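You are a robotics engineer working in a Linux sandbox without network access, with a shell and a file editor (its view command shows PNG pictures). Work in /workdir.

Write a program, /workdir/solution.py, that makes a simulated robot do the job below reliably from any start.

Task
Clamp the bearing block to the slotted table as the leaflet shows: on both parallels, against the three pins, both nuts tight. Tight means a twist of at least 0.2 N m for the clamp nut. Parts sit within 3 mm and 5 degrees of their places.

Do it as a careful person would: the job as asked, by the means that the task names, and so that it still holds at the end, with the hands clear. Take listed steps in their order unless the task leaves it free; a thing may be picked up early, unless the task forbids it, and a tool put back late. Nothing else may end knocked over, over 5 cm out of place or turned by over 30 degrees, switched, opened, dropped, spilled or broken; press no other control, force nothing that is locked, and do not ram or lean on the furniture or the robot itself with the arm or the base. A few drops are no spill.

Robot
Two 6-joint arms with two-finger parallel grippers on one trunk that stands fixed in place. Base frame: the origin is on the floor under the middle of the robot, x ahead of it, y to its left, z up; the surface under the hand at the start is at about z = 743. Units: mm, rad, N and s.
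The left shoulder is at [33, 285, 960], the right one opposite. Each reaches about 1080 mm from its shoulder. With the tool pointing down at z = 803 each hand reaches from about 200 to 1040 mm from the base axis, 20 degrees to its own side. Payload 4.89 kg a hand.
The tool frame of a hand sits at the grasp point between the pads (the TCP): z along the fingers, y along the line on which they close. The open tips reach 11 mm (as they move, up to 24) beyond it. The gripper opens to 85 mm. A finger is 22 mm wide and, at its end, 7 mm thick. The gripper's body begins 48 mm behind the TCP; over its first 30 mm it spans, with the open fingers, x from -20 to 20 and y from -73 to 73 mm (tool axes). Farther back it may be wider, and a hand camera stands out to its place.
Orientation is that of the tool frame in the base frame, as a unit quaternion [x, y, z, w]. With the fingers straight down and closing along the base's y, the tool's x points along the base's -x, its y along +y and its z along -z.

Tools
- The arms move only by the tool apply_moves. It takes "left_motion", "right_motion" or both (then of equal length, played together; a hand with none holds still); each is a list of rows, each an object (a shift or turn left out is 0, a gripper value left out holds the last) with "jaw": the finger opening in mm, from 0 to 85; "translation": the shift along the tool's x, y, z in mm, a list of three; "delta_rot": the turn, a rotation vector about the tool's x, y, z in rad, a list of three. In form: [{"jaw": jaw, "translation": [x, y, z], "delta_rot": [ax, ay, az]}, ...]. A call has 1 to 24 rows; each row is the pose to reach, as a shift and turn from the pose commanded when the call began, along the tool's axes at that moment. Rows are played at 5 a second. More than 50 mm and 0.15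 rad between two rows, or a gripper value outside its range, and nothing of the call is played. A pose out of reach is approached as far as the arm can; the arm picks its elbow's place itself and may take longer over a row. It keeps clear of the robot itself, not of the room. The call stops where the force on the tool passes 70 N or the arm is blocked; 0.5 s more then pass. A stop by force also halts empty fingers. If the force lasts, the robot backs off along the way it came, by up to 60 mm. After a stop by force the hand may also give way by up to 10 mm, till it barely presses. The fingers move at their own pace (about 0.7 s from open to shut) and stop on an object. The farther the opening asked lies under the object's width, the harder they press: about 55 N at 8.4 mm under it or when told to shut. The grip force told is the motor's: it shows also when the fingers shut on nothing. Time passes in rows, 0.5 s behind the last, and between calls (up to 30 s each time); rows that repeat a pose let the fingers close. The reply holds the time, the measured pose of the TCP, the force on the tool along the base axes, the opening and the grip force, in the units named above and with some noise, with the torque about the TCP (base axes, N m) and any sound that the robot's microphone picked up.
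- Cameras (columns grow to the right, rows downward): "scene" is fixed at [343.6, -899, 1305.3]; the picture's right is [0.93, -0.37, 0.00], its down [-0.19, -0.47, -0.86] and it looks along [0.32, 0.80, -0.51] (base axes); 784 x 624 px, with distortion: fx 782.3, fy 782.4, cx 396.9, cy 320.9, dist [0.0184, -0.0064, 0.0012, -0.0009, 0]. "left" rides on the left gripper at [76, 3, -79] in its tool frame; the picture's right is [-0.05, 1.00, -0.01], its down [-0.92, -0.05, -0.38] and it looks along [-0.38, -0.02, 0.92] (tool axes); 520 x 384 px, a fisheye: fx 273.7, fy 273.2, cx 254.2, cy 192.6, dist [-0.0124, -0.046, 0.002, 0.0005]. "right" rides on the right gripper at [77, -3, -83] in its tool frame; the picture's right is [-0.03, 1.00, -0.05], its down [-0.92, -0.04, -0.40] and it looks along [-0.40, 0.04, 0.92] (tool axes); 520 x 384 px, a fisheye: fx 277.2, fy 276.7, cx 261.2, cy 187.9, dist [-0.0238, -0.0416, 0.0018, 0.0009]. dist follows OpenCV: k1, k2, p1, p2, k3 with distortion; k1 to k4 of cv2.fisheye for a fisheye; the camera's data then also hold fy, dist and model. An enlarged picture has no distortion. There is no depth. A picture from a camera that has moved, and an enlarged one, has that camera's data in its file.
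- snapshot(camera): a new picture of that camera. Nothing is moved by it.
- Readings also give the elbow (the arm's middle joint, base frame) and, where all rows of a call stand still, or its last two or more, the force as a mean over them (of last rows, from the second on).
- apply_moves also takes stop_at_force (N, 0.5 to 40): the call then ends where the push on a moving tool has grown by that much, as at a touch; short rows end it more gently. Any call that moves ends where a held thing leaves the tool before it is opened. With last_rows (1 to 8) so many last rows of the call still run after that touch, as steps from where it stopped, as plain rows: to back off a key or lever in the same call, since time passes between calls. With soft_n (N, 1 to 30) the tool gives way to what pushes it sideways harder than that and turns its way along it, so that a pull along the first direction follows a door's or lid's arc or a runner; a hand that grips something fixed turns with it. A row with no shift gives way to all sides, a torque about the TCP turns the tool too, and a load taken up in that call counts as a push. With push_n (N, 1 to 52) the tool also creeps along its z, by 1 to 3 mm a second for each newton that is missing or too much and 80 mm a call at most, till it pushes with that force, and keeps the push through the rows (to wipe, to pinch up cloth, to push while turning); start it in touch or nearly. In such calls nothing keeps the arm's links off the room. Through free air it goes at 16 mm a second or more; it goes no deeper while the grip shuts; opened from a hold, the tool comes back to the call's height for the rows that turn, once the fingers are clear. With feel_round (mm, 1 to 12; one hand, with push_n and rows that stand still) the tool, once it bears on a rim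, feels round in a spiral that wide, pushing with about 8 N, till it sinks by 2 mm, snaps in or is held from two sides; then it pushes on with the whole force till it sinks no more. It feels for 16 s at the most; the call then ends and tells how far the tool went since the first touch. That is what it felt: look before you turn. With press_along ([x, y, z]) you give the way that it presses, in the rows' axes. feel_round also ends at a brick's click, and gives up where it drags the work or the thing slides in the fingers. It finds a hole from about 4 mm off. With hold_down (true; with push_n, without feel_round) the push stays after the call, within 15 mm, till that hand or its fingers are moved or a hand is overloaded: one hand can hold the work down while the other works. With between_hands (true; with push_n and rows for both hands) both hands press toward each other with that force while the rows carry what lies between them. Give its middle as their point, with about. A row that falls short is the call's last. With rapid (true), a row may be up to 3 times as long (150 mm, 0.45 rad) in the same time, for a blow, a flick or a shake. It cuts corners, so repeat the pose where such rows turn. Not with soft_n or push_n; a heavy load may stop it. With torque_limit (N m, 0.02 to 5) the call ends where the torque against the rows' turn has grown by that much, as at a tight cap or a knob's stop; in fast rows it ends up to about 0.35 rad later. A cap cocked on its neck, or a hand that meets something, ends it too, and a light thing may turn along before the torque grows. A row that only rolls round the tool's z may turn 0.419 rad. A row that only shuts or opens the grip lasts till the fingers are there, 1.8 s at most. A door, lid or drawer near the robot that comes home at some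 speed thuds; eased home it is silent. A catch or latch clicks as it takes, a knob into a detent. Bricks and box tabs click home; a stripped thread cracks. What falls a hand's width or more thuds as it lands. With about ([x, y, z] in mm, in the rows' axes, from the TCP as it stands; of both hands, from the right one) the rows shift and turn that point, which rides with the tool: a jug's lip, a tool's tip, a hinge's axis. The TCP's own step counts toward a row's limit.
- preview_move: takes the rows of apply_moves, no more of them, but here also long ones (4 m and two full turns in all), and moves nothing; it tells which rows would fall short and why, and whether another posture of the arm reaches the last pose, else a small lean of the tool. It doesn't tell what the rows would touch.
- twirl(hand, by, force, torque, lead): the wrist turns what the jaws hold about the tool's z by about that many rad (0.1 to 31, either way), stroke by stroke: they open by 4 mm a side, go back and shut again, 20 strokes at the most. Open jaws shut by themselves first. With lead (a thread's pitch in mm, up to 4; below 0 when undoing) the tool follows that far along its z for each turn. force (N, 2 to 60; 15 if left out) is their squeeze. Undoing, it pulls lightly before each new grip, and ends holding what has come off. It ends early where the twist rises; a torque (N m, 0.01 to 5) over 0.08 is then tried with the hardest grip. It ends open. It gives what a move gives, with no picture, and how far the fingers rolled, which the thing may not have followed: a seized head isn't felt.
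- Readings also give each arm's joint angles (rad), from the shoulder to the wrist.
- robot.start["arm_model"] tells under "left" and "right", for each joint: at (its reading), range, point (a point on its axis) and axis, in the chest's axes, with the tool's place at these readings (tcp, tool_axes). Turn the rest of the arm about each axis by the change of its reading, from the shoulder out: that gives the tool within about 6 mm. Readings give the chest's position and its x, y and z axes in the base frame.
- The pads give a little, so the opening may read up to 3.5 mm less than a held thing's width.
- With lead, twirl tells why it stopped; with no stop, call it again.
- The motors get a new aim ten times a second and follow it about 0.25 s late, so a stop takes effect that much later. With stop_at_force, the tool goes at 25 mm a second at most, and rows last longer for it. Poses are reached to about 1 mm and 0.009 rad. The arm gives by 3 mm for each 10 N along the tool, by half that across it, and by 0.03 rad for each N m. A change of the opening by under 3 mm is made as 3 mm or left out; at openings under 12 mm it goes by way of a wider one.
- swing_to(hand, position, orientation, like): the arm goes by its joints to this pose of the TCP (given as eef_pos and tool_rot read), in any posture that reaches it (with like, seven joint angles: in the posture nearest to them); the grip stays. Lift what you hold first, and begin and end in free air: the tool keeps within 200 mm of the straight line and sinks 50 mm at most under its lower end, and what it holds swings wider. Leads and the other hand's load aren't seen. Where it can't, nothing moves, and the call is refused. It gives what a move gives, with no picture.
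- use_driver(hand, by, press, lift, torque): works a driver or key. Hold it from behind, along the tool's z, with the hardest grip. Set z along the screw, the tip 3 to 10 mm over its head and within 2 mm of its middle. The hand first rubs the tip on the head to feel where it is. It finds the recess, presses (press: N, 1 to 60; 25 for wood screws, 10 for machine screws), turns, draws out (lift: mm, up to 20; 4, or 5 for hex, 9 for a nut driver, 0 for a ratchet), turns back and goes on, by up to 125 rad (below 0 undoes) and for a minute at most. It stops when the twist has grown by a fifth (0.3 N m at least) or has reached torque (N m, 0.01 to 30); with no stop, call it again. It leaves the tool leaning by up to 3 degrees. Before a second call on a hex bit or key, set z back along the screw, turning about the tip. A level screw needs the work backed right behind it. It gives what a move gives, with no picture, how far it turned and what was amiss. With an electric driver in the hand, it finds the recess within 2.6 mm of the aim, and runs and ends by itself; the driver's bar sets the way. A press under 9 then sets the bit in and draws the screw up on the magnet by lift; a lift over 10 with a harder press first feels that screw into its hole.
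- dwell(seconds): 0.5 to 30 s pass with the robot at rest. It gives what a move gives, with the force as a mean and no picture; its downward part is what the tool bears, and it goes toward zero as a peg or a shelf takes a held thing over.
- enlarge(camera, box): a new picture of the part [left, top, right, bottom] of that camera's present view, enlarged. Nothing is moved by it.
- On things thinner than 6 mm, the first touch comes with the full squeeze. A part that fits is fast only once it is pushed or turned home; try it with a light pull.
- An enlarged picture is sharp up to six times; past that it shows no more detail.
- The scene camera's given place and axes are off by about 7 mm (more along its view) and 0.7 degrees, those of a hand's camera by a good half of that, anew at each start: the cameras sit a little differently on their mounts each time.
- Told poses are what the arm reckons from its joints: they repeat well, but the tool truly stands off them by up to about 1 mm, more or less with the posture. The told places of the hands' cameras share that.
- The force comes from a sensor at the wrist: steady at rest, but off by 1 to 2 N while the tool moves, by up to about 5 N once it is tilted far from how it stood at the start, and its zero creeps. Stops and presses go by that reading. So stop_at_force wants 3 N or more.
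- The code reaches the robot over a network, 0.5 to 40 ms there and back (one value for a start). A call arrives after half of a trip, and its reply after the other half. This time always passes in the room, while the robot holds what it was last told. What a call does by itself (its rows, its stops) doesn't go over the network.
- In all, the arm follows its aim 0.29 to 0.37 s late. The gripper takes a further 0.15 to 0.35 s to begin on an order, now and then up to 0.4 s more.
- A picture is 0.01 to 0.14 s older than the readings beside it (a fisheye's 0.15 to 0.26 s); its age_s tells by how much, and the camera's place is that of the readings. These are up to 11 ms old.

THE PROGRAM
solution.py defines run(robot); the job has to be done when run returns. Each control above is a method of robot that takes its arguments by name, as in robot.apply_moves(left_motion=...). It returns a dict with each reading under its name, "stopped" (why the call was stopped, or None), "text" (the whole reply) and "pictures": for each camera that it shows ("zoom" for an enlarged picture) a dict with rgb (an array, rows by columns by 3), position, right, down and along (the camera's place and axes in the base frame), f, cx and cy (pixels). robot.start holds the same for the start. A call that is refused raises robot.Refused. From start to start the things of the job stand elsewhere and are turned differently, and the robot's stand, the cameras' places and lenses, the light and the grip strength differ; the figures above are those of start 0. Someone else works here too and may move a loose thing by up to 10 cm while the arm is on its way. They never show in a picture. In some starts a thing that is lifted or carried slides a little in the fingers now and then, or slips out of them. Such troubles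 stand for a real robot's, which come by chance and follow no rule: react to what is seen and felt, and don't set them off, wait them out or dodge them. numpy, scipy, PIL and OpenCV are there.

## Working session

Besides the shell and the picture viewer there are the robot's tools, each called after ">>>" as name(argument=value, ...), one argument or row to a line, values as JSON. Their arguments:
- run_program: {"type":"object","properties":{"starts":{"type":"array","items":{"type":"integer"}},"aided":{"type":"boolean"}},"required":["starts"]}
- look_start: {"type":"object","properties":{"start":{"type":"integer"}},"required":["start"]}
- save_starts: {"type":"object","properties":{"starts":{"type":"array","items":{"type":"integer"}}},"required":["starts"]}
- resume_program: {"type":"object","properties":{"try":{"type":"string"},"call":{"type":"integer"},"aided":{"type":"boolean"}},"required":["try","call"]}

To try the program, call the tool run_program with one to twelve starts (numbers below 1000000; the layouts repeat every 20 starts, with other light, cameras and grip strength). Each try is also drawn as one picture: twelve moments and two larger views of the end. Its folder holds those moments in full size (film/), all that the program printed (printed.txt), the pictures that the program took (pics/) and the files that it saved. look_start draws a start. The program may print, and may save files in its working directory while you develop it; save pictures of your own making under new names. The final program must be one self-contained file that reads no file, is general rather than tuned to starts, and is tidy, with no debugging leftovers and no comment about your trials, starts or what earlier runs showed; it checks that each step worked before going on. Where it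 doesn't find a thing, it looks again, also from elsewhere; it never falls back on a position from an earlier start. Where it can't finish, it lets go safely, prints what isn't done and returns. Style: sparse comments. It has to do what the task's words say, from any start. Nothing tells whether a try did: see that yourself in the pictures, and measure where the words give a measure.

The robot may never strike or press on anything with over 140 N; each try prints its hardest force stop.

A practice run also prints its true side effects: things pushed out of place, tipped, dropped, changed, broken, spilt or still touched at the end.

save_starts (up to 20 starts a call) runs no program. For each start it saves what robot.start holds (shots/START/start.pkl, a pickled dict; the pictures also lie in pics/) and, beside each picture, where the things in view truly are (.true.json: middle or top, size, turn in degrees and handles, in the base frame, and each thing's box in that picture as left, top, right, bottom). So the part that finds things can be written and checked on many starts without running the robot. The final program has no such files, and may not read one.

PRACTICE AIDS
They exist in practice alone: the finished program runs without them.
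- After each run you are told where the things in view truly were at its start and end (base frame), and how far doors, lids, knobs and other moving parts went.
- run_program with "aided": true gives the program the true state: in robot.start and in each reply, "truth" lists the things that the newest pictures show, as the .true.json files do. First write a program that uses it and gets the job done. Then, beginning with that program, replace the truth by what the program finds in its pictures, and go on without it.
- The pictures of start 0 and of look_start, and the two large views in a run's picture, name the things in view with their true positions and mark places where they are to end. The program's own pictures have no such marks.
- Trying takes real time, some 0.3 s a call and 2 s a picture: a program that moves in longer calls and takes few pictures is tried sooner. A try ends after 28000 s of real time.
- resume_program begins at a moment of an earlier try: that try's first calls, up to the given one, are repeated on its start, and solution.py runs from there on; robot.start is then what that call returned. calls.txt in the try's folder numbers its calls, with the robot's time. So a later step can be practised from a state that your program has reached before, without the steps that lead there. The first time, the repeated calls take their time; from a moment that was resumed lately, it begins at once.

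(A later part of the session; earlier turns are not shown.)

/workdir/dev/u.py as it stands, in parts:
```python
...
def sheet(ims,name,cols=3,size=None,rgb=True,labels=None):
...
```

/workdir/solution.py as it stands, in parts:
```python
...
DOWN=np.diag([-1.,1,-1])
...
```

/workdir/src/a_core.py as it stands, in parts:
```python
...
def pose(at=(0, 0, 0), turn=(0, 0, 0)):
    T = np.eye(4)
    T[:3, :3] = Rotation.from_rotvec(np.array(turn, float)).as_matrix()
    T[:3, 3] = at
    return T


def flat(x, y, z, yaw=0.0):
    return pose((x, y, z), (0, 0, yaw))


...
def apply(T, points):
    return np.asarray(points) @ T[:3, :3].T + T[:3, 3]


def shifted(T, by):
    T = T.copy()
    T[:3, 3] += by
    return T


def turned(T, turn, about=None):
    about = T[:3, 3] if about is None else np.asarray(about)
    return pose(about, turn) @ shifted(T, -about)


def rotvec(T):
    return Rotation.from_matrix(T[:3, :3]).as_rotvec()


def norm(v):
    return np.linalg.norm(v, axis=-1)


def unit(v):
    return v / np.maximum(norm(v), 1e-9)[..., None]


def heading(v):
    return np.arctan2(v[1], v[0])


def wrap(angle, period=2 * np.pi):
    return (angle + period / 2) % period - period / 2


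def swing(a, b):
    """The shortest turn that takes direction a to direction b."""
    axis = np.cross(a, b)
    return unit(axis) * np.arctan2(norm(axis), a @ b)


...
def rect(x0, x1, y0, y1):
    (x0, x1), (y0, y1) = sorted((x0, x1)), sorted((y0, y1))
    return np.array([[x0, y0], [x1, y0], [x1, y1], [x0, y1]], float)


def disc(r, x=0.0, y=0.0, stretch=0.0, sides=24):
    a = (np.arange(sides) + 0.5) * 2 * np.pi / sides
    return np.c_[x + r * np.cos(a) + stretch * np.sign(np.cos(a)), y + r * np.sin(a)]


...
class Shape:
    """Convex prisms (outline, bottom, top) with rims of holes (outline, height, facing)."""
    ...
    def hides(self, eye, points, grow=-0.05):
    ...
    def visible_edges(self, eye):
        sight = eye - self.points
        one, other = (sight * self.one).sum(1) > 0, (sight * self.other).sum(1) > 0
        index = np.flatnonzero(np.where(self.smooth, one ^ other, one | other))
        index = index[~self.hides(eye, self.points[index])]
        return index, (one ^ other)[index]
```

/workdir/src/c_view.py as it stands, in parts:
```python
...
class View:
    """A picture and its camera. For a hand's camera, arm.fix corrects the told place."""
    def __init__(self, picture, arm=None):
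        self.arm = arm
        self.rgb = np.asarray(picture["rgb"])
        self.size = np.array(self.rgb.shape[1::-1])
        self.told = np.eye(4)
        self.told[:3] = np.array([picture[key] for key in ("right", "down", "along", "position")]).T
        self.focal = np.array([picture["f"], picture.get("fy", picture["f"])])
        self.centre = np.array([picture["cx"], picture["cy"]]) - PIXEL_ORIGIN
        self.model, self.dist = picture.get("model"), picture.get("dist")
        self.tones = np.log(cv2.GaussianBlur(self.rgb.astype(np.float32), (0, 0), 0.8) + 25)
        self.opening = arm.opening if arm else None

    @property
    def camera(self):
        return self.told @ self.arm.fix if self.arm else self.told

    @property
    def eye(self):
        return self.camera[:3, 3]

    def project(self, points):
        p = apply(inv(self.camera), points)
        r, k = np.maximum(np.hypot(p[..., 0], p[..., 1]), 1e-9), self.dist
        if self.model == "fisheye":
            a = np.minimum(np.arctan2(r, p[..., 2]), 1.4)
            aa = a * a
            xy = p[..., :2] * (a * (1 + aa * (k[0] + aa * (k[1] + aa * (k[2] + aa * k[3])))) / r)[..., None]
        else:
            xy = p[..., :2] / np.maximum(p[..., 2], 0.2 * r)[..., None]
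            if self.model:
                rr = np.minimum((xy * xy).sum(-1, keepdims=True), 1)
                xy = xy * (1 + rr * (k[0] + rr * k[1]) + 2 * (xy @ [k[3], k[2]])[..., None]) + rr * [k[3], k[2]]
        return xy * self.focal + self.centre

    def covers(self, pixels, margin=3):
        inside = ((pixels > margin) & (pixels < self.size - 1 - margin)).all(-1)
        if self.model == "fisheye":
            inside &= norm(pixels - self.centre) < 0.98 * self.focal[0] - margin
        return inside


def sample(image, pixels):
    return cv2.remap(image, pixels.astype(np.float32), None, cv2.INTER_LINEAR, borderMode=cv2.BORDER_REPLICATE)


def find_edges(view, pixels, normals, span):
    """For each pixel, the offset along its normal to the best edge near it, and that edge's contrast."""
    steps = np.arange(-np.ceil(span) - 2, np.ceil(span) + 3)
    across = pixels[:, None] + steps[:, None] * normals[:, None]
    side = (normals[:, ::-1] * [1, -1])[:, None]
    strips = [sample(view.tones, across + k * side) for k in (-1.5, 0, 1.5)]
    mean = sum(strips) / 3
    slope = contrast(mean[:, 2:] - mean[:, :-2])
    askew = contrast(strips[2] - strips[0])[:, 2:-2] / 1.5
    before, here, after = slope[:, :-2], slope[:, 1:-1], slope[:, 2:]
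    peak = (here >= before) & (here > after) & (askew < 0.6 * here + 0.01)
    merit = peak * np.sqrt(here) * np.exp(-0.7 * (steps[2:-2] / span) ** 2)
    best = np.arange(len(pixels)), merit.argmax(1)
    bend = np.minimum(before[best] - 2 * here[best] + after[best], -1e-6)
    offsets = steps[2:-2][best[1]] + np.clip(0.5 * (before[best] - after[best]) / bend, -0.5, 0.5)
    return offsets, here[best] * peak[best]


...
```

View /workdir/v/a.png

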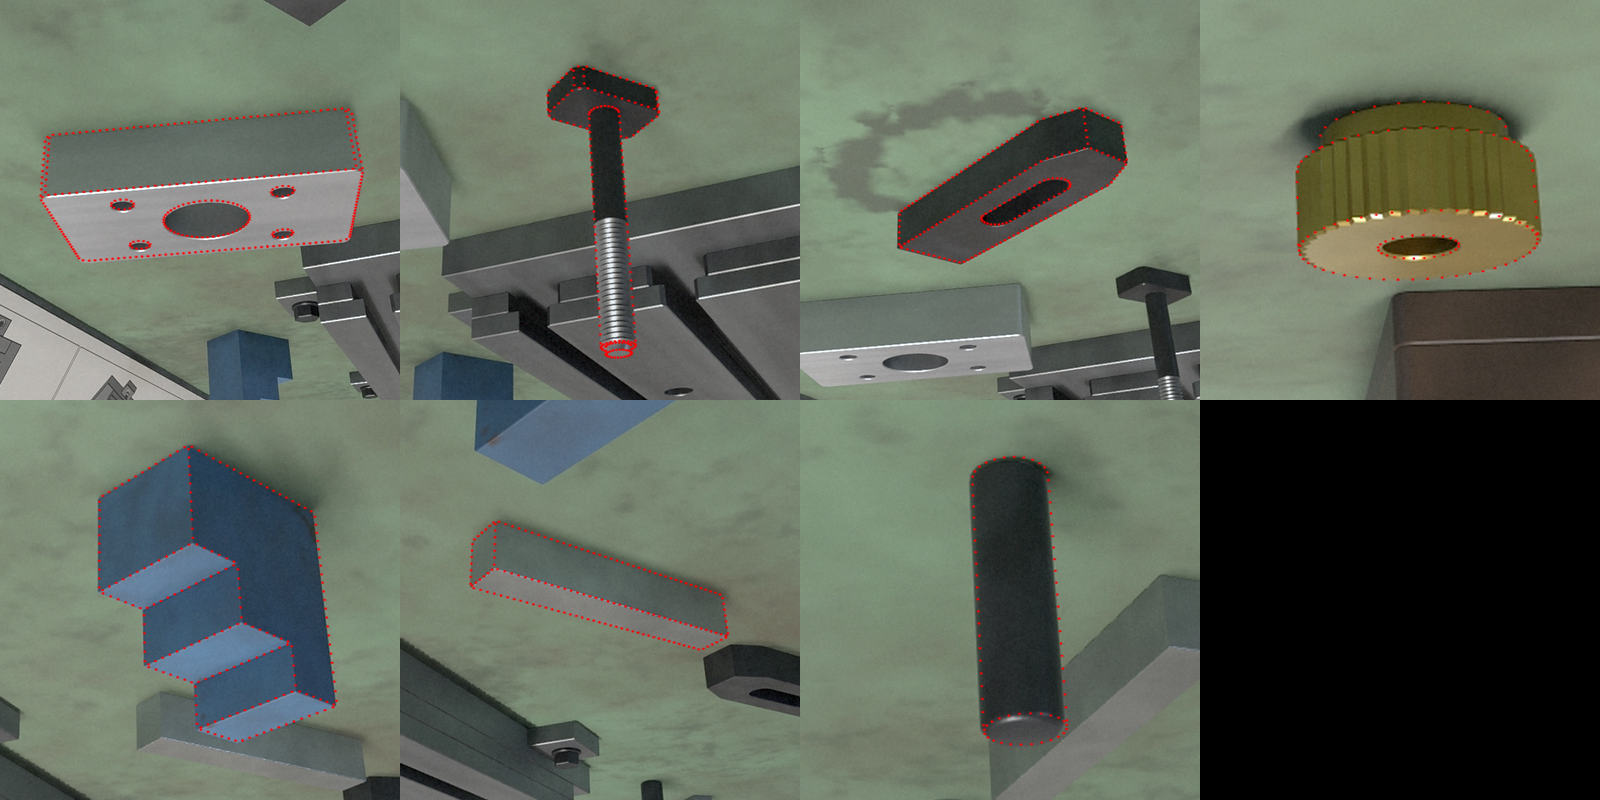

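```bash
cd /workdir; cat > src/b_parts.py <<'E'


# ---------------------------------------------------------------- the set-up, in mm at scale 1
# Table axes: x to the robot's right along the slots, y away from it, z up from the bench.

LEDGE, UNDERCUT, TOP = 13, 20.5, 28
HOLES = ((-51, 19), (-28, 31), (28, 31))
SIGNS = (1, -1)


def blunt(a, b, cut=1.8):
    return np.array([[a, cut - b], [a, b - cut], [a - cut, b], [cut - a, b],
                     [-a, b - cut], [-a, cut - b], [cut - a, -b], [a - cut, -b]])


def table_shape(scale, detailed=True):
    prisms = [(rect(-154, 154, -75, 75), 0, LEDGE)]
    prisms += [(rect(i * 80, i * 110, j * 75, j * 97), 0, 8) for i in SIGNS for j in SIGNS]
    if not detailed:
        return Shape(prisms + [(rect(-132, 132, -75, 75), LEDGE, TOP)], (), scale, 4)
    for j in SIGNS:
        prisms += [(rect(-132, 132, j * a, j * b), UNDERCUT, TOP) for a, b in ((5.3, 46.7), (57.2, 75))]
        prisms += [(rect(-132, 132, j * a, j * b), LEDGE, UNDERCUT) for a, b in ((9.7, 42.3), (61.7, 75))]
        prisms += [(disc(5.5, i * 95, j * 87, sides=12), 8, 15) for i in SIGNS]
    return Shape(prisms, [(disc(6.3, x, y), TOP, 1) for x, y in HOLES], scale, 4)


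def through(outlines, height):
    return [(outline, z, facing) for outline in outlines for z, facing in ((0, -1), (height, 1))]


STRAP = np.array([[-38, -12], [27, -12], [38, -7], [38, 7], [27, 12], [-38, 12]], float)
DRAWINGS = {
    "pin": ([(disc(5.95), 0.4, 41.6)], []),
    "bolt": ([(blunt(13, 8.4), 0, 6.5), (disc(3.95), 6.5, 68.2)], []),
    "parallel": ([(rect(-40, 40, -6, 6), 0, 14)], []),
    "block": ([(blunt(45, 25), 0, 20)],
              through([disc(13.1)] + [disc(3.3, 23 * i, 15 * j, sides=12) for i in SIGNS for j in SIGNS], 20)),
    "packer": ([(rect(a, b, -13, 13), 0, h) for a, b, h in ((-19, -7, 44), (-7, 7, 34), (7, 19, 22))], []),
    "strap": ([(STRAP, 0, 12)], through([disc(4.5, 6, 0, 11.6)], 12)),
    "nut": ([(disc(11), 0, 4), (disc(13.8), 4, 14)], through([disc(4.6)], 14)),
    "small nut": ([(disc(9), 0, 4), (disc(11.2), 4, 13)], through([disc(3.7)], 13)),
    "dowel block": ([(blunt(65, 22), 0, 22)], [(disc(6.5, x), 22, 1) for x in (-45, 0, 45)]),
}
SHEET = Shape([(rect(-210, 210, 0, 297), -1, 0)], spacing=8)
SHEET_LEAN = pose((0, 0, 2), np.radians(62) * X)


# ---------------------------------------------------------------- the gripper

FROM_HAND = np.eye(4)[[2, 0, 1, 3]]
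HANDS = {}


def fingertip(opening):
    """How far the tips reach beyond the TCP."""
    return np.sqrt(57.5 ** 2 - (opening - 11) ** 2 / 4) - 33.1


def bar(a, b, half):
    a, b = np.array(a), np.array(b)
    side = unit(b - a)[::-1] * [half, -half]
    return [a + side, b + side, b - side, a - side]


def hand_shape(opening):
    """Outlines in the tool's (y, z), drawn out along its x; FROM_HAND takes them to the tool frame."""
    opening = round(opening)
    if opening not in HANDS:
        tip = np.array([opening / 2, fingertip(opening)])
        finger = [(tip + rect(0, 7, -38, 0), 11),
                  (tip + [[2, 0], [7.5, 0], [14, -35], [2, -35]], 8),
                  (tip + [[1, -38], [16, -33], [32, -46], [32, -57], [1, -52]], 14),
                  (bar(tip + [7.5, -42], [13, -78], 7), 19.5),
                  (bar(tip + [26, -51], [55 + 0.1 * opening, -62 - 0.3 * opening], 8), 14),
                  (rect(30, 73, -95, -58), 14)]
        pieces = [(np.array(outline) * [side, 1], -half, half) for outline, half in finger for side in SIGNS]
        pieces += [(rect(-30, 30, -80, -48), -20, 20), (rect(-40, 40, -200, -62), -38, 38),
                   (rect(-20, 20, -125, -60), 56, 100), (rect(-18, 18, -130, -70), -62, -38)]
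        HANDS[opening] = Shape([(cv2.convexHull(np.float32(outline))[:, 0].astype(float), low, high)
                                for outline, low, high in pieces], spacing=100)
    return HANDS[opening]
E
python3 - <<'E'
s=open('/workdir/src/c_view.py').read()
s=s.replace("- PIXEL_ORIGIN","- 0.5")
s=s.replace('''        self.opening = arm.opening if arm else None
''','''        self.opening = arm.opening if arm else None
        self.mask_hand()
''')
s=s.replace("return self.told @ self.arm.fix if self.arm else self.told","return shifted(self.told, self.arm.bias) @ self.arm.fix if self.arm else self.told")
s=s.replace('''    def project(self''','''    @property
    def tool(self):
        return shifted(self.told, self.arm.bias) @ inv(self.arm.mount)

    def project(self''')
a=s.index("    def covers"); b=s.index("def sample(")
s=s[:a]+'''    def mask_hand(self):
        """Notes how far each pixel lies from the camera's own hand and from the picture's border."""
        free = np.zeros(self.rgb.shape[:2], np.uint8)
        free[1:-1, 1:-1] = 1
        if self.model == "fisheye":
            free &= cv2.circle(0 * free, tuple(int(c) for c in self.centre), int(0.98 * self.focal[0]), 1, -1)
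        if self.arm:
            for corners in hand_shape(self.opening).corners[:-2]:
                pixels = self.project(apply(self.tool @ FROM_HAND, corners))
                cv2.fillConvexPoly(free, cv2.convexHull(np.int32(pixels.round())), 0)
        self.room = cv2.distanceTransform(free, cv2.DIST_L2, 3)

    def covers(self, pixels, margin=4):
        return sample(self.room, pixels) > margin


'''+s[b:]
s=s.replace('''def sample(image, pixels):
''','''def sample(image, pixels):
    if pixels.ndim == 2:
        return sample(image, pixels[None])[0] if len(pixels) else np.zeros((0,) + image.shape[2:])
''')
s=s.replace('''def find_edges(view, pixels, normals, span):''','''def find_edges(view, pixels, normals, span):''')
s+='''

def greenness(tones):
    return tones[..., 1] - (tones[..., 0] + tones[..., 2]) / 2


def ramp(value, low, high):
    return np.clip((value - low) / (high - low), 0, 1)


class Match:
    """The edges that a shape at pose T should show in a view, paired with those found within span mm."""

    def __init__(self, view, shape, T, span, others=(), outline_only=False):
        self.view = view
        index, outline = shape.visible_edges(apply(inv(T), view.eye))
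        points = apply(T, shape.points[index])
        pixels = view.project(points)
        along = view.project(points + 0.1 * shape.tangents[index] @ T[:3, :3].T) - pixels
        length = 10 * norm(along) * shape.lengths[index]
        self.px_per_mm = view.focal[0] / norm(apply(T, shape.middle) - view.eye)
        self.span = max(1.5, span * self.px_per_mm)
        keep = view.covers(pixels, 2 + view.focal[0] / 130) & (outline | (not outline_only))
        for other in others:
            if keep.any():
                keep[keep] = ~other.hides(view.eye, points[keep])
        self.share = length[keep].sum() / max(length.sum(), 1e-9)
        self.points, self.length, self.outline = shape.points[index[keep]], length[keep], outline[keep]
        self.normals = unit(along[keep])[:, ::-1] * [1, -1]
        self.offsets = strength = np.zeros(0)
        if keep.any():
            self.offsets, strength = find_edges(view, pixels[keep], self.normals, self.span)
        self.found = pixels[keep] + self.offsets[:, None] * self.normals
        self.strength = ramp(strength, 0.025, 0.085)

    def misses(self, T):
        return ((self.view.project(apply(T, self.points)) - self.found) * self.normals).sum(1)

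    def weights(self, misses):
        scatter = np.hypot(0.4, 0.15 * self.px_per_mm)
        return self.strength * self.length / 8 / scatter ** 2 / (1 + (2.5 * misses / self.span) ** 2)

    def support(self):
        """The length of edge that is found where it should be, and the length looked for."""
        weight = self.length * np.where(self.outline, 1, 0.5)
        slack = np.hypot(0.8, 0.5 * self.px_per_mm)
        return (weight * self.strength * ramp(abs(self.offsets), 1.6 * slack, 0.8 * slack)).sum(), weight.sum()


def refine(x, sigma, misses, weights, rounds=3):
    """Reweighted Gauss-Newton on x, which is drawn toward zero with the spread sigma."""
    free = np.flatnonzero(sigma)
    here = misses(x)
    slopes = np.array([(misses(x + 1e-4 * np.eye(len(x))[i]) - here) / 1e-4 for i in free]).T
    prior = 1 / np.asarray(sigma, float)[free] ** 2
    step = np.zeros(len(free))
    for _ in range(rounds):
        w = weights(here + slopes @ step)
        step = -np.linalg.solve(slopes.T @ (slopes * w[:, None]) + np.diag(prior),
                                slopes.T @ (w * here) + prior * x[free])
    x = x.copy()
    x[free] += step
    return x


def weigh(matches, misses):
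    pieces = np.split(misses, np.cumsum([len(m.points) for m in matches]))
    return np.concatenate([m.weights(piece) for m, piece in zip(matches, pieces)] + [np.ones(len(pieces[-1]))])


def support(matches):
    found, wanted = np.sum([m.support() for m in matches] + [(0, 1e-6)], axis=0)
    return found / wanted


def fit(views, shape, T, sigma, spans, others=(), frame=None):
    """Moves a shape onto its edges. sigma: how far it may shift along and turn about the frame's axes."""
    frame = pose(apply(T, shape.middle)) if frame is None else frame
    within = inv(frame) @ T

    def placed(x):
        return frame @ pose(x[:3], x[3:]) @ within

    x = np.zeros(6)
    for span in spans:
        matches = [Match(view, shape, placed(x), span, others) for view in views]
        x = refine(x, sigma, lambda y: np.concatenate([m.misses(placed(y)) for m in matches]),
                   lambda misses: weigh(matches, misses))
    return placed(x), support([Match(view, shape, placed(x), 1, others) for view in views])
'''
open('/workdir/src/c_view.py','w').write(s)
E
cat > src/d_arm.py <<'E'


# ---------------------------------------------------------------- arms

class Trouble(Exception):
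    """A step did not work."""


def attitude(lean, spin):
    """The tool's orientation: spun about the vertical from DOWN, then leant by a rotation vector."""
    return pose(turn=lean) @ pose(turn=spin * Z) @ DOWN


def lean_and_spin(T):
    lean = swing(-Z, T[:3, 2])
    return lean, heading((pose(turn=-lean) @ T @ DOWN)[:3, 0])


class Arm:
    """One arm. Poses are those it tells plus bias, so that both arms agree on where the table is."""

    def __init__(self, robot, name):
        self.robot, self.name, self.reading = robot, name, robot.start
        self.side = 1 if name == "left" else -1
        self.bias, self.fix, self.mounts = np.zeros(3), np.eye(4), []
        self.aim = self.tool
        self.note_mount(robot.start["pictures"][name])
        model = robot.start["arm_model"][name]
        point, axis = np.array(model["point"]), np.array(model["axis"])
        self.base = point[0] + robot.start["chest position"]
        self.offset = (point[5] - point[0]) @ axis[1]
        self.length = sum(norm(np.cross(point[b] - point[a], axis[1])) for a, b in ((1, 3), (3, 4)))
        self.wrist_link = abs((point[6] - point[4]) @ axis[5])
        self.hand_length = abs((model["tcp"] - point[5]) @ axis[6])
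        self.rest = shifted(DOWN, self.base + [290, -120 * self.side, 90])

    @property
    def tool(self):
        turn = Rotation.from_quat(self.reading[self.name + "_tool_rot"]).as_rotvec()
        return pose(self.reading[self.name + "_eef_pos"] + self.bias, turn)

    @property
    def opening(self):
        return self.reading[self.name + "_opening"]

    @property
    def force(self):
        return np.array(self.reading[self.name + "_force"])

    def posture(self, T):
        """For a tool pose: the shoulder's bearing, the wrist's roll, the arm's stretch, the wrist's joints."""
        wrist = T[:3, 3] - self.hand_length * T[:3, 2]
        out = wrist - self.base
        bearing = heading(out) - np.arcsin(np.clip(self.offset / norm(out[:2]), -1, 1))
        across = np.array([-np.sin(bearing), np.cos(bearing), 0])
        link = unit(np.cross(T[:3, 2], across))
        middle = wrist - self.wrist_link * link
        inner = middle - self.offset * across
        roll = np.arctan2(-link @ T[:3, 1], -link @ T[:3, 0])
        return bearing, roll, norm(inner - self.base), np.array([wrist, middle, inner])

    def reaches(self, T, spare=0.0):
        _, roll, stretch, joints = self.posture(T)
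        idle_hand = self.rest[:2, 3] * [1, -1]
        return (abs(roll) < 2.95 - spare / 100 and 260 < stretch < self.length - 8 - spare
                and norm(np.vstack([joints, T[:3, 3]])[:, :2] - idle_hand).min() > 210 + spare)

    def between(self, start, end, step=45.0, turn=0.14):
        """Poses from start to end, spinning the way round that the wrist allows."""
        (lean0, spin0), (lean1, spin1) = lean_and_spin(start), lean_and_spin(end)
        by_joints = sum(self.posture(end)[:2]) - sum(self.posture(start)[:2])
        spin = by_joints + wrap(spin1 - spin0 - by_joints)
        shift = end[:3, 3] - start[:3, 3]
        n = int(max(norm(shift) / step, (abs(spin) + norm(lean1 - lean0)) / turn)) + 1
        return [shifted(attitude(lean0 + f * (lean1 - lean0), spin0 + f * spin), start[:3, 3] + f * shift)
                for f in np.arange(1, n + 1) / n]

    def play(self, poses, jaw=None, **options):
        """Plays the poses as rows; returns why that was stopped, or None."""
        for first in range(0, len(poses), 24):
            batch = poses[first:first + 24]
            rows = [{"translation": D[:3, 3].tolist(), "delta_rot": rotvec(D).tolist()}
                    for D in (inv(self.aim) @ T for T in batch)]
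            if jaw is not None:
                rows[0]["jaw"] = float(np.clip(jaw, 0, 85))
            self.reading = self.robot.apply_moves(**{self.name + "_motion": rows}, **options)
            self.aim = batch[-1]
            if self.reading["stopped"]:
                self.aim = self.tool
                return self.reading["stopped"]
        return None

    def move(self, *stations, jaw=None, step=45.0, settle=2, **options):
        poses = []
        for start, end in zip((self.aim,) + stations, stations):
            poses += self.between(start, end, step)
        return self.play(poses + poses[-1:] * settle, jaw, **options)

    def go(self, *stations, **options):
        """A move through free air. The arm has a dead band, so one reading corrects the aim only in part."""
        stopped = self.move(*stations, **options)
        error = inv(self.aim) @ self.tool
        far = norm(error[:3, 3]) > 1.5 or norm(rotvec(error)) > 0.015
        self.aim = self.tool if far else self.aim @ pose(0.6 * error[:3, 3], 0.4 * rotvec(error))
        if stopped or norm(error[:3, 3]) > 8:
            raise Trouble(f"the {self.name} arm did not get there: {stopped or 'it fell short'}")

    def set_jaw(self, opening):
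        self.play([self.aim] * 3, opening)

    def note_mount(self, picture):
        told = np.eye(4)
        told[:3] = np.array([picture[key] for key in ("right", "down", "along", "position")]).T
        self.mounts.append(inv(self.tool) @ shifted(told, self.bias))
        mean = np.mean(self.mounts, axis=0)
        self.mount = pose(mean[:3, 3], rotvec(mean))

    def look(self):
        picture = self.robot.snapshot(camera=self.name)["pictures"][self.name]
        self.note_mount(picture)
        return View(picture, self)
E
cat > dev/e3.py <<'E'

import pickle,time
def ground(x0,x1,y0,y1,z,step):
    g=np.mgrid[x0:x1:step,y0:y1:step].transpose(1,2,0)
    return np.dstack([g,np.full(g.shape[:2],z)]).astype(float)
def rough_table(views):
    step=4; g=ground(300,1100,-600,600,740+LEDGE,step)
    tot=np.zeros(g.shape[:2]); n=tot.copy()
    for v in views:
        px=v.project(g); ok=v.covers(px,12); gr=sample(greenness(v.tones),px)
        lo,hi=np.percentile(gr[ok],[8,70]); tot+=ok*(2*ramp(gr,hi,lo)-1); n+=ok
    m=np.float32(tot/np.maximum(n,1)); best=(-9,)
    loc=ground(-200,201,-200,201,0,step)
    for yaw in np.radians(np.arange(-130,-49,2.5)):
      q=abs(apply(flat(0,0,0,-yaw),loc))
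      for s in (.94,.98,1.02,1.06):
        d=np.maximum(q[...,0]-154*s,q[...,1]-75*s); a=(d<0)&(d>-40); b=(d>0)&(d<30)
        r=cv2.filter2D(m,-1,np.float32(a/a.sum()-b/b.sum())/2,borderType=cv2.BORDER_CONSTANT)
        i=np.unravel_index(r.argmax(),r.shape)
        if r[i]>best[0]: best=(r[i],flat(*g[i][:2],740,yaw),s)
    return best
def viewpoint(arm,target,spin,dist,lean=0):
    out=unit((target-arm.base)*[1,1,0])
    R=attitude((0,0,0),heading(out)+spin)
    T=shifted(R,target-apply(R,arm.mount[:3,3]+dist*np.array([-.2,0,.98])))
    for l in np.arange(lean,.9,.05):
        V=turned(T,l*np.cross(out,Z),target)
        if arm.reaches(V,5): return V
def run(robot):
    t0=time.time()
    arms=[Arm(robot,n) for n in ('left','right')]
    log=[]; views=[]
    def look(a,tag):
        r=robot.snapshot(camera=a.name); p=r['pictures'][a.name]; a.note_mount(p)
        log.append((tag,a.name,{k:v for k,v in a.reading.items() if k!='pictures'},p,r.get('truth'))); return View(p,a)
    for a in arms: a.go(a.rest)
    for a in arms:
        a.go(shifted(DOWN,(660,130*a.side,1080)),jaw=85); views.append(look(a,'first')); a.go(a.rest)
    sc,T,s=rough_table(views); print(round(sc,2),T[:2,3],np.degrees(heading(T[:3,0])),s)
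    for a in arms:
        for spin,d,l in [(-2.2,260,0),(-1.3,280,0),(0,260,.45),(.5*a.side,230,0),(1.3,280,0),(2.2,260,0)]:
            V=viewpoint(a,apply(T,(-25*a.side,0,TOP)),spin,d,l)
            if V is None: print('none',a.name,spin); continue
            a.go(V); look(a,'cal')
        for u,v,spin in [(110,240,1.),(380,240,0),(250,150,-1.2),(420,50,-.5),(230,0,.3),(380,-140,0),(110,-150,.6)]:
            V=viewpoint(a,apply(T,(-u*a.side,v,0)),spin*a.side,340)
            if V is None: print('none',a.name,u,v); continue
            a.go(V); look(a,'survey')
        a.go(a.rest)
    pickle.dump((robot.start,log),open('log.pkl','wb')); print(time.time()-t0)
E
cat src/[abcd]_*.py dev/e3.py > solution.py
```

```text
(no output)
```

>>> run_program(
  starts=[1,7],
  aided=true,
)

```text
start 1: the program ran to its end; ended at 98 s after 63 calls; force stops 0; side effects: none; picture: runs/005_start1/film.png
truly, at the start (base frame, mm): bearing block middle [770.0, -470.0, 753.0], turned -98.0 degrees; stop pin middle [911.0, 78.0, 765.0], turned 53.0 degrees; stop pin middle [795.0, 130.0, 765.0], turned 92.0 degrees; stop pin middle [869.0, -48.0, 765.0], turned 159.0 degrees; tee bolt middle [766.0, 43.0, 779.0], turned -112.0 degrees; ground parallel middle [640.0, 49.0, 750.0], turned 98.0 degrees; stepped packer middle [827.0, -237.0, 766.0], turned 141.0 degrees; slotted strap middle [561.0, -182.0, 749.0], turned -132.0 degrees; tee bolt middle [784.0, -375.0, 779.0], turned -116.0 degrees; ground parallel middle [438.0, -536.0, 750.0], turned 102.0 degrees; stepped packer middle [561.0, -428.0, 766.0], turned -43.0 degrees; slotted strap middle [509.0, -325.0, 749.0], turned -95.0 degrees; clamp nut middle [675.0, 172.0, 750.0], turned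 161.0 degrees; clamp nut middle [674.0, -503.0, 750.0], turned -130.0 degrees; dowel block middle [852.0, 91.0, 754.0], turned -112.0 degrees
truly, at the end (base frame, mm): bearing block middle [770.0, -470.0, 753.0], turned -98.0 degrees; stop pin middle [911.0, 78.0, 765.0], turned 53.0 degrees; stop pin middle [795.0, 130.0, 765.0], turned 92.0 degrees; stop pin middle [869.0, -48.0, 765.0], turned 159.0 degrees; tee bolt middle [766.0, 43.0, 779.0], turned -112.0 degrees; ground parallel middle [640.0, 49.0, 750.0], turned 98.0 degrees; stepped packer middle [827.0, -237.0, 766.0], turned 141.0 degrees; slotted strap middle [561.0, -182.0, 749.0], turned -132.0 degrees; tee bolt middle [784.0, -375.0, 779.0], turned -116.0 degrees; ground parallel middle [438.0, -536.0, 750.0], turned 102.0 degrees; stepped packer middle [561.0, -428.0, 766.0], turned -43.0 degrees; slotted strap middle [509.0, -325.0, 749.0], turned -95.0 degrees; clamp nut middle [675.0, 172.0, 750.0], turned 161.0 degrees; clamp nut middle [674.0, -503.0, 750.0], turned -130.0 degrees
0.58 [ 704. -204.] -102.5 1.06
90.9710545539856

start 7: the program ran to its end; ended at 101 s after 63 calls; force stops 0; side effects: none; picture: runs/005_start7/film.png
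truly, at the start (base frame, mm): bearing block middle [931.0, -108.0, 745.0], turned 87.0 degrees; stop pin middle [749.0, 616.0, 757.0], turned -5.0 degrees; stop pin middle [882.0, 456.0, 757.0], turned 127.0 degrees; stop pin middle [769.0, 400.0, 757.0], turned 116.0 degrees; tee bolt middle [675.0, 472.0, 771.0], turned -72.0 degrees; ground parallel middle [611.0, 269.0, 742.0], turned -126.0 degrees; stepped packer middle [885.0, 521.0, 758.0], turned -84.0 degrees; slotted strap middle [631.0, 124.0, 741.0], turned -90.0 degrees; tee bolt middle [707.0, 13.0, 771.0], turned -79.0 degrees; ground parallel middle [549.0, 388.0, 742.0], turned 75.0 degrees; stepped packer middle [831.0, -188.0, 758.0], turned -149.0 degrees; slotted strap middle [917.0, 0.0, 741.0], turned -162.0 degrees; clamp nut middle [657.0, 552.0, 742.0], turned -27.0 degrees; clamp nut middle [997.0, -129.0, 742.0], turned -110.0 degrees; dowel block middle [806.0, 460.0, 746.0], turned -66.0 degrees
truly, at the end (base frame, mm): bearing block middle [931.0, -108.0, 745.0], turned 87.0 degrees; stop pin middle [749.0, 616.0, 757.0], turned -5.0 degrees; stop pin middle [882.0, 456.0, 757.0], turned 127.0 degrees; stop pin middle [769.0, 400.0, 757.0], turned 116.0 degrees; tee bolt middle [675.0, 472.0, 771.0], turned -72.0 degrees; ground parallel middle [611.0, 269.0, 742.0], turned -126.0 degrees; stepped packer middle [885.0, 521.0, 758.0], turned -84.0 degrees; slotted strap middle [631.0, 124.0, 741.0], turned -90.0 degrees; tee bolt middle [707.0, 13.0, 771.0], turned -79.0 degrees; ground parallel middle [549.0, 388.0, 742.0], turned 75.0 degrees; stepped packer middle [831.0, -188.0, 758.0], turned -149.0 degrees; slotted strap middle [917.0, 0.0, 741.0], turned -162.0 degrees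; clamp nut middle [657.0, 552.0, 742.0], turned -27.0 degrees; clamp nut middle [997.0, -129.0, 742.0], turned -110.0 degrees
0.61 [780. 204.] -77.5 1.06
86.27256417274475
```

```bash
cd /workdir; python3 - <<'E'
from dev.u import *
st,L=pickle.load(open('runs/005_start1/log.pkl','rb'))
sheet([l[3]['rgb'] for l in L[2:22]],'a',5,(390,288))
E
```

```text
(no output)
```

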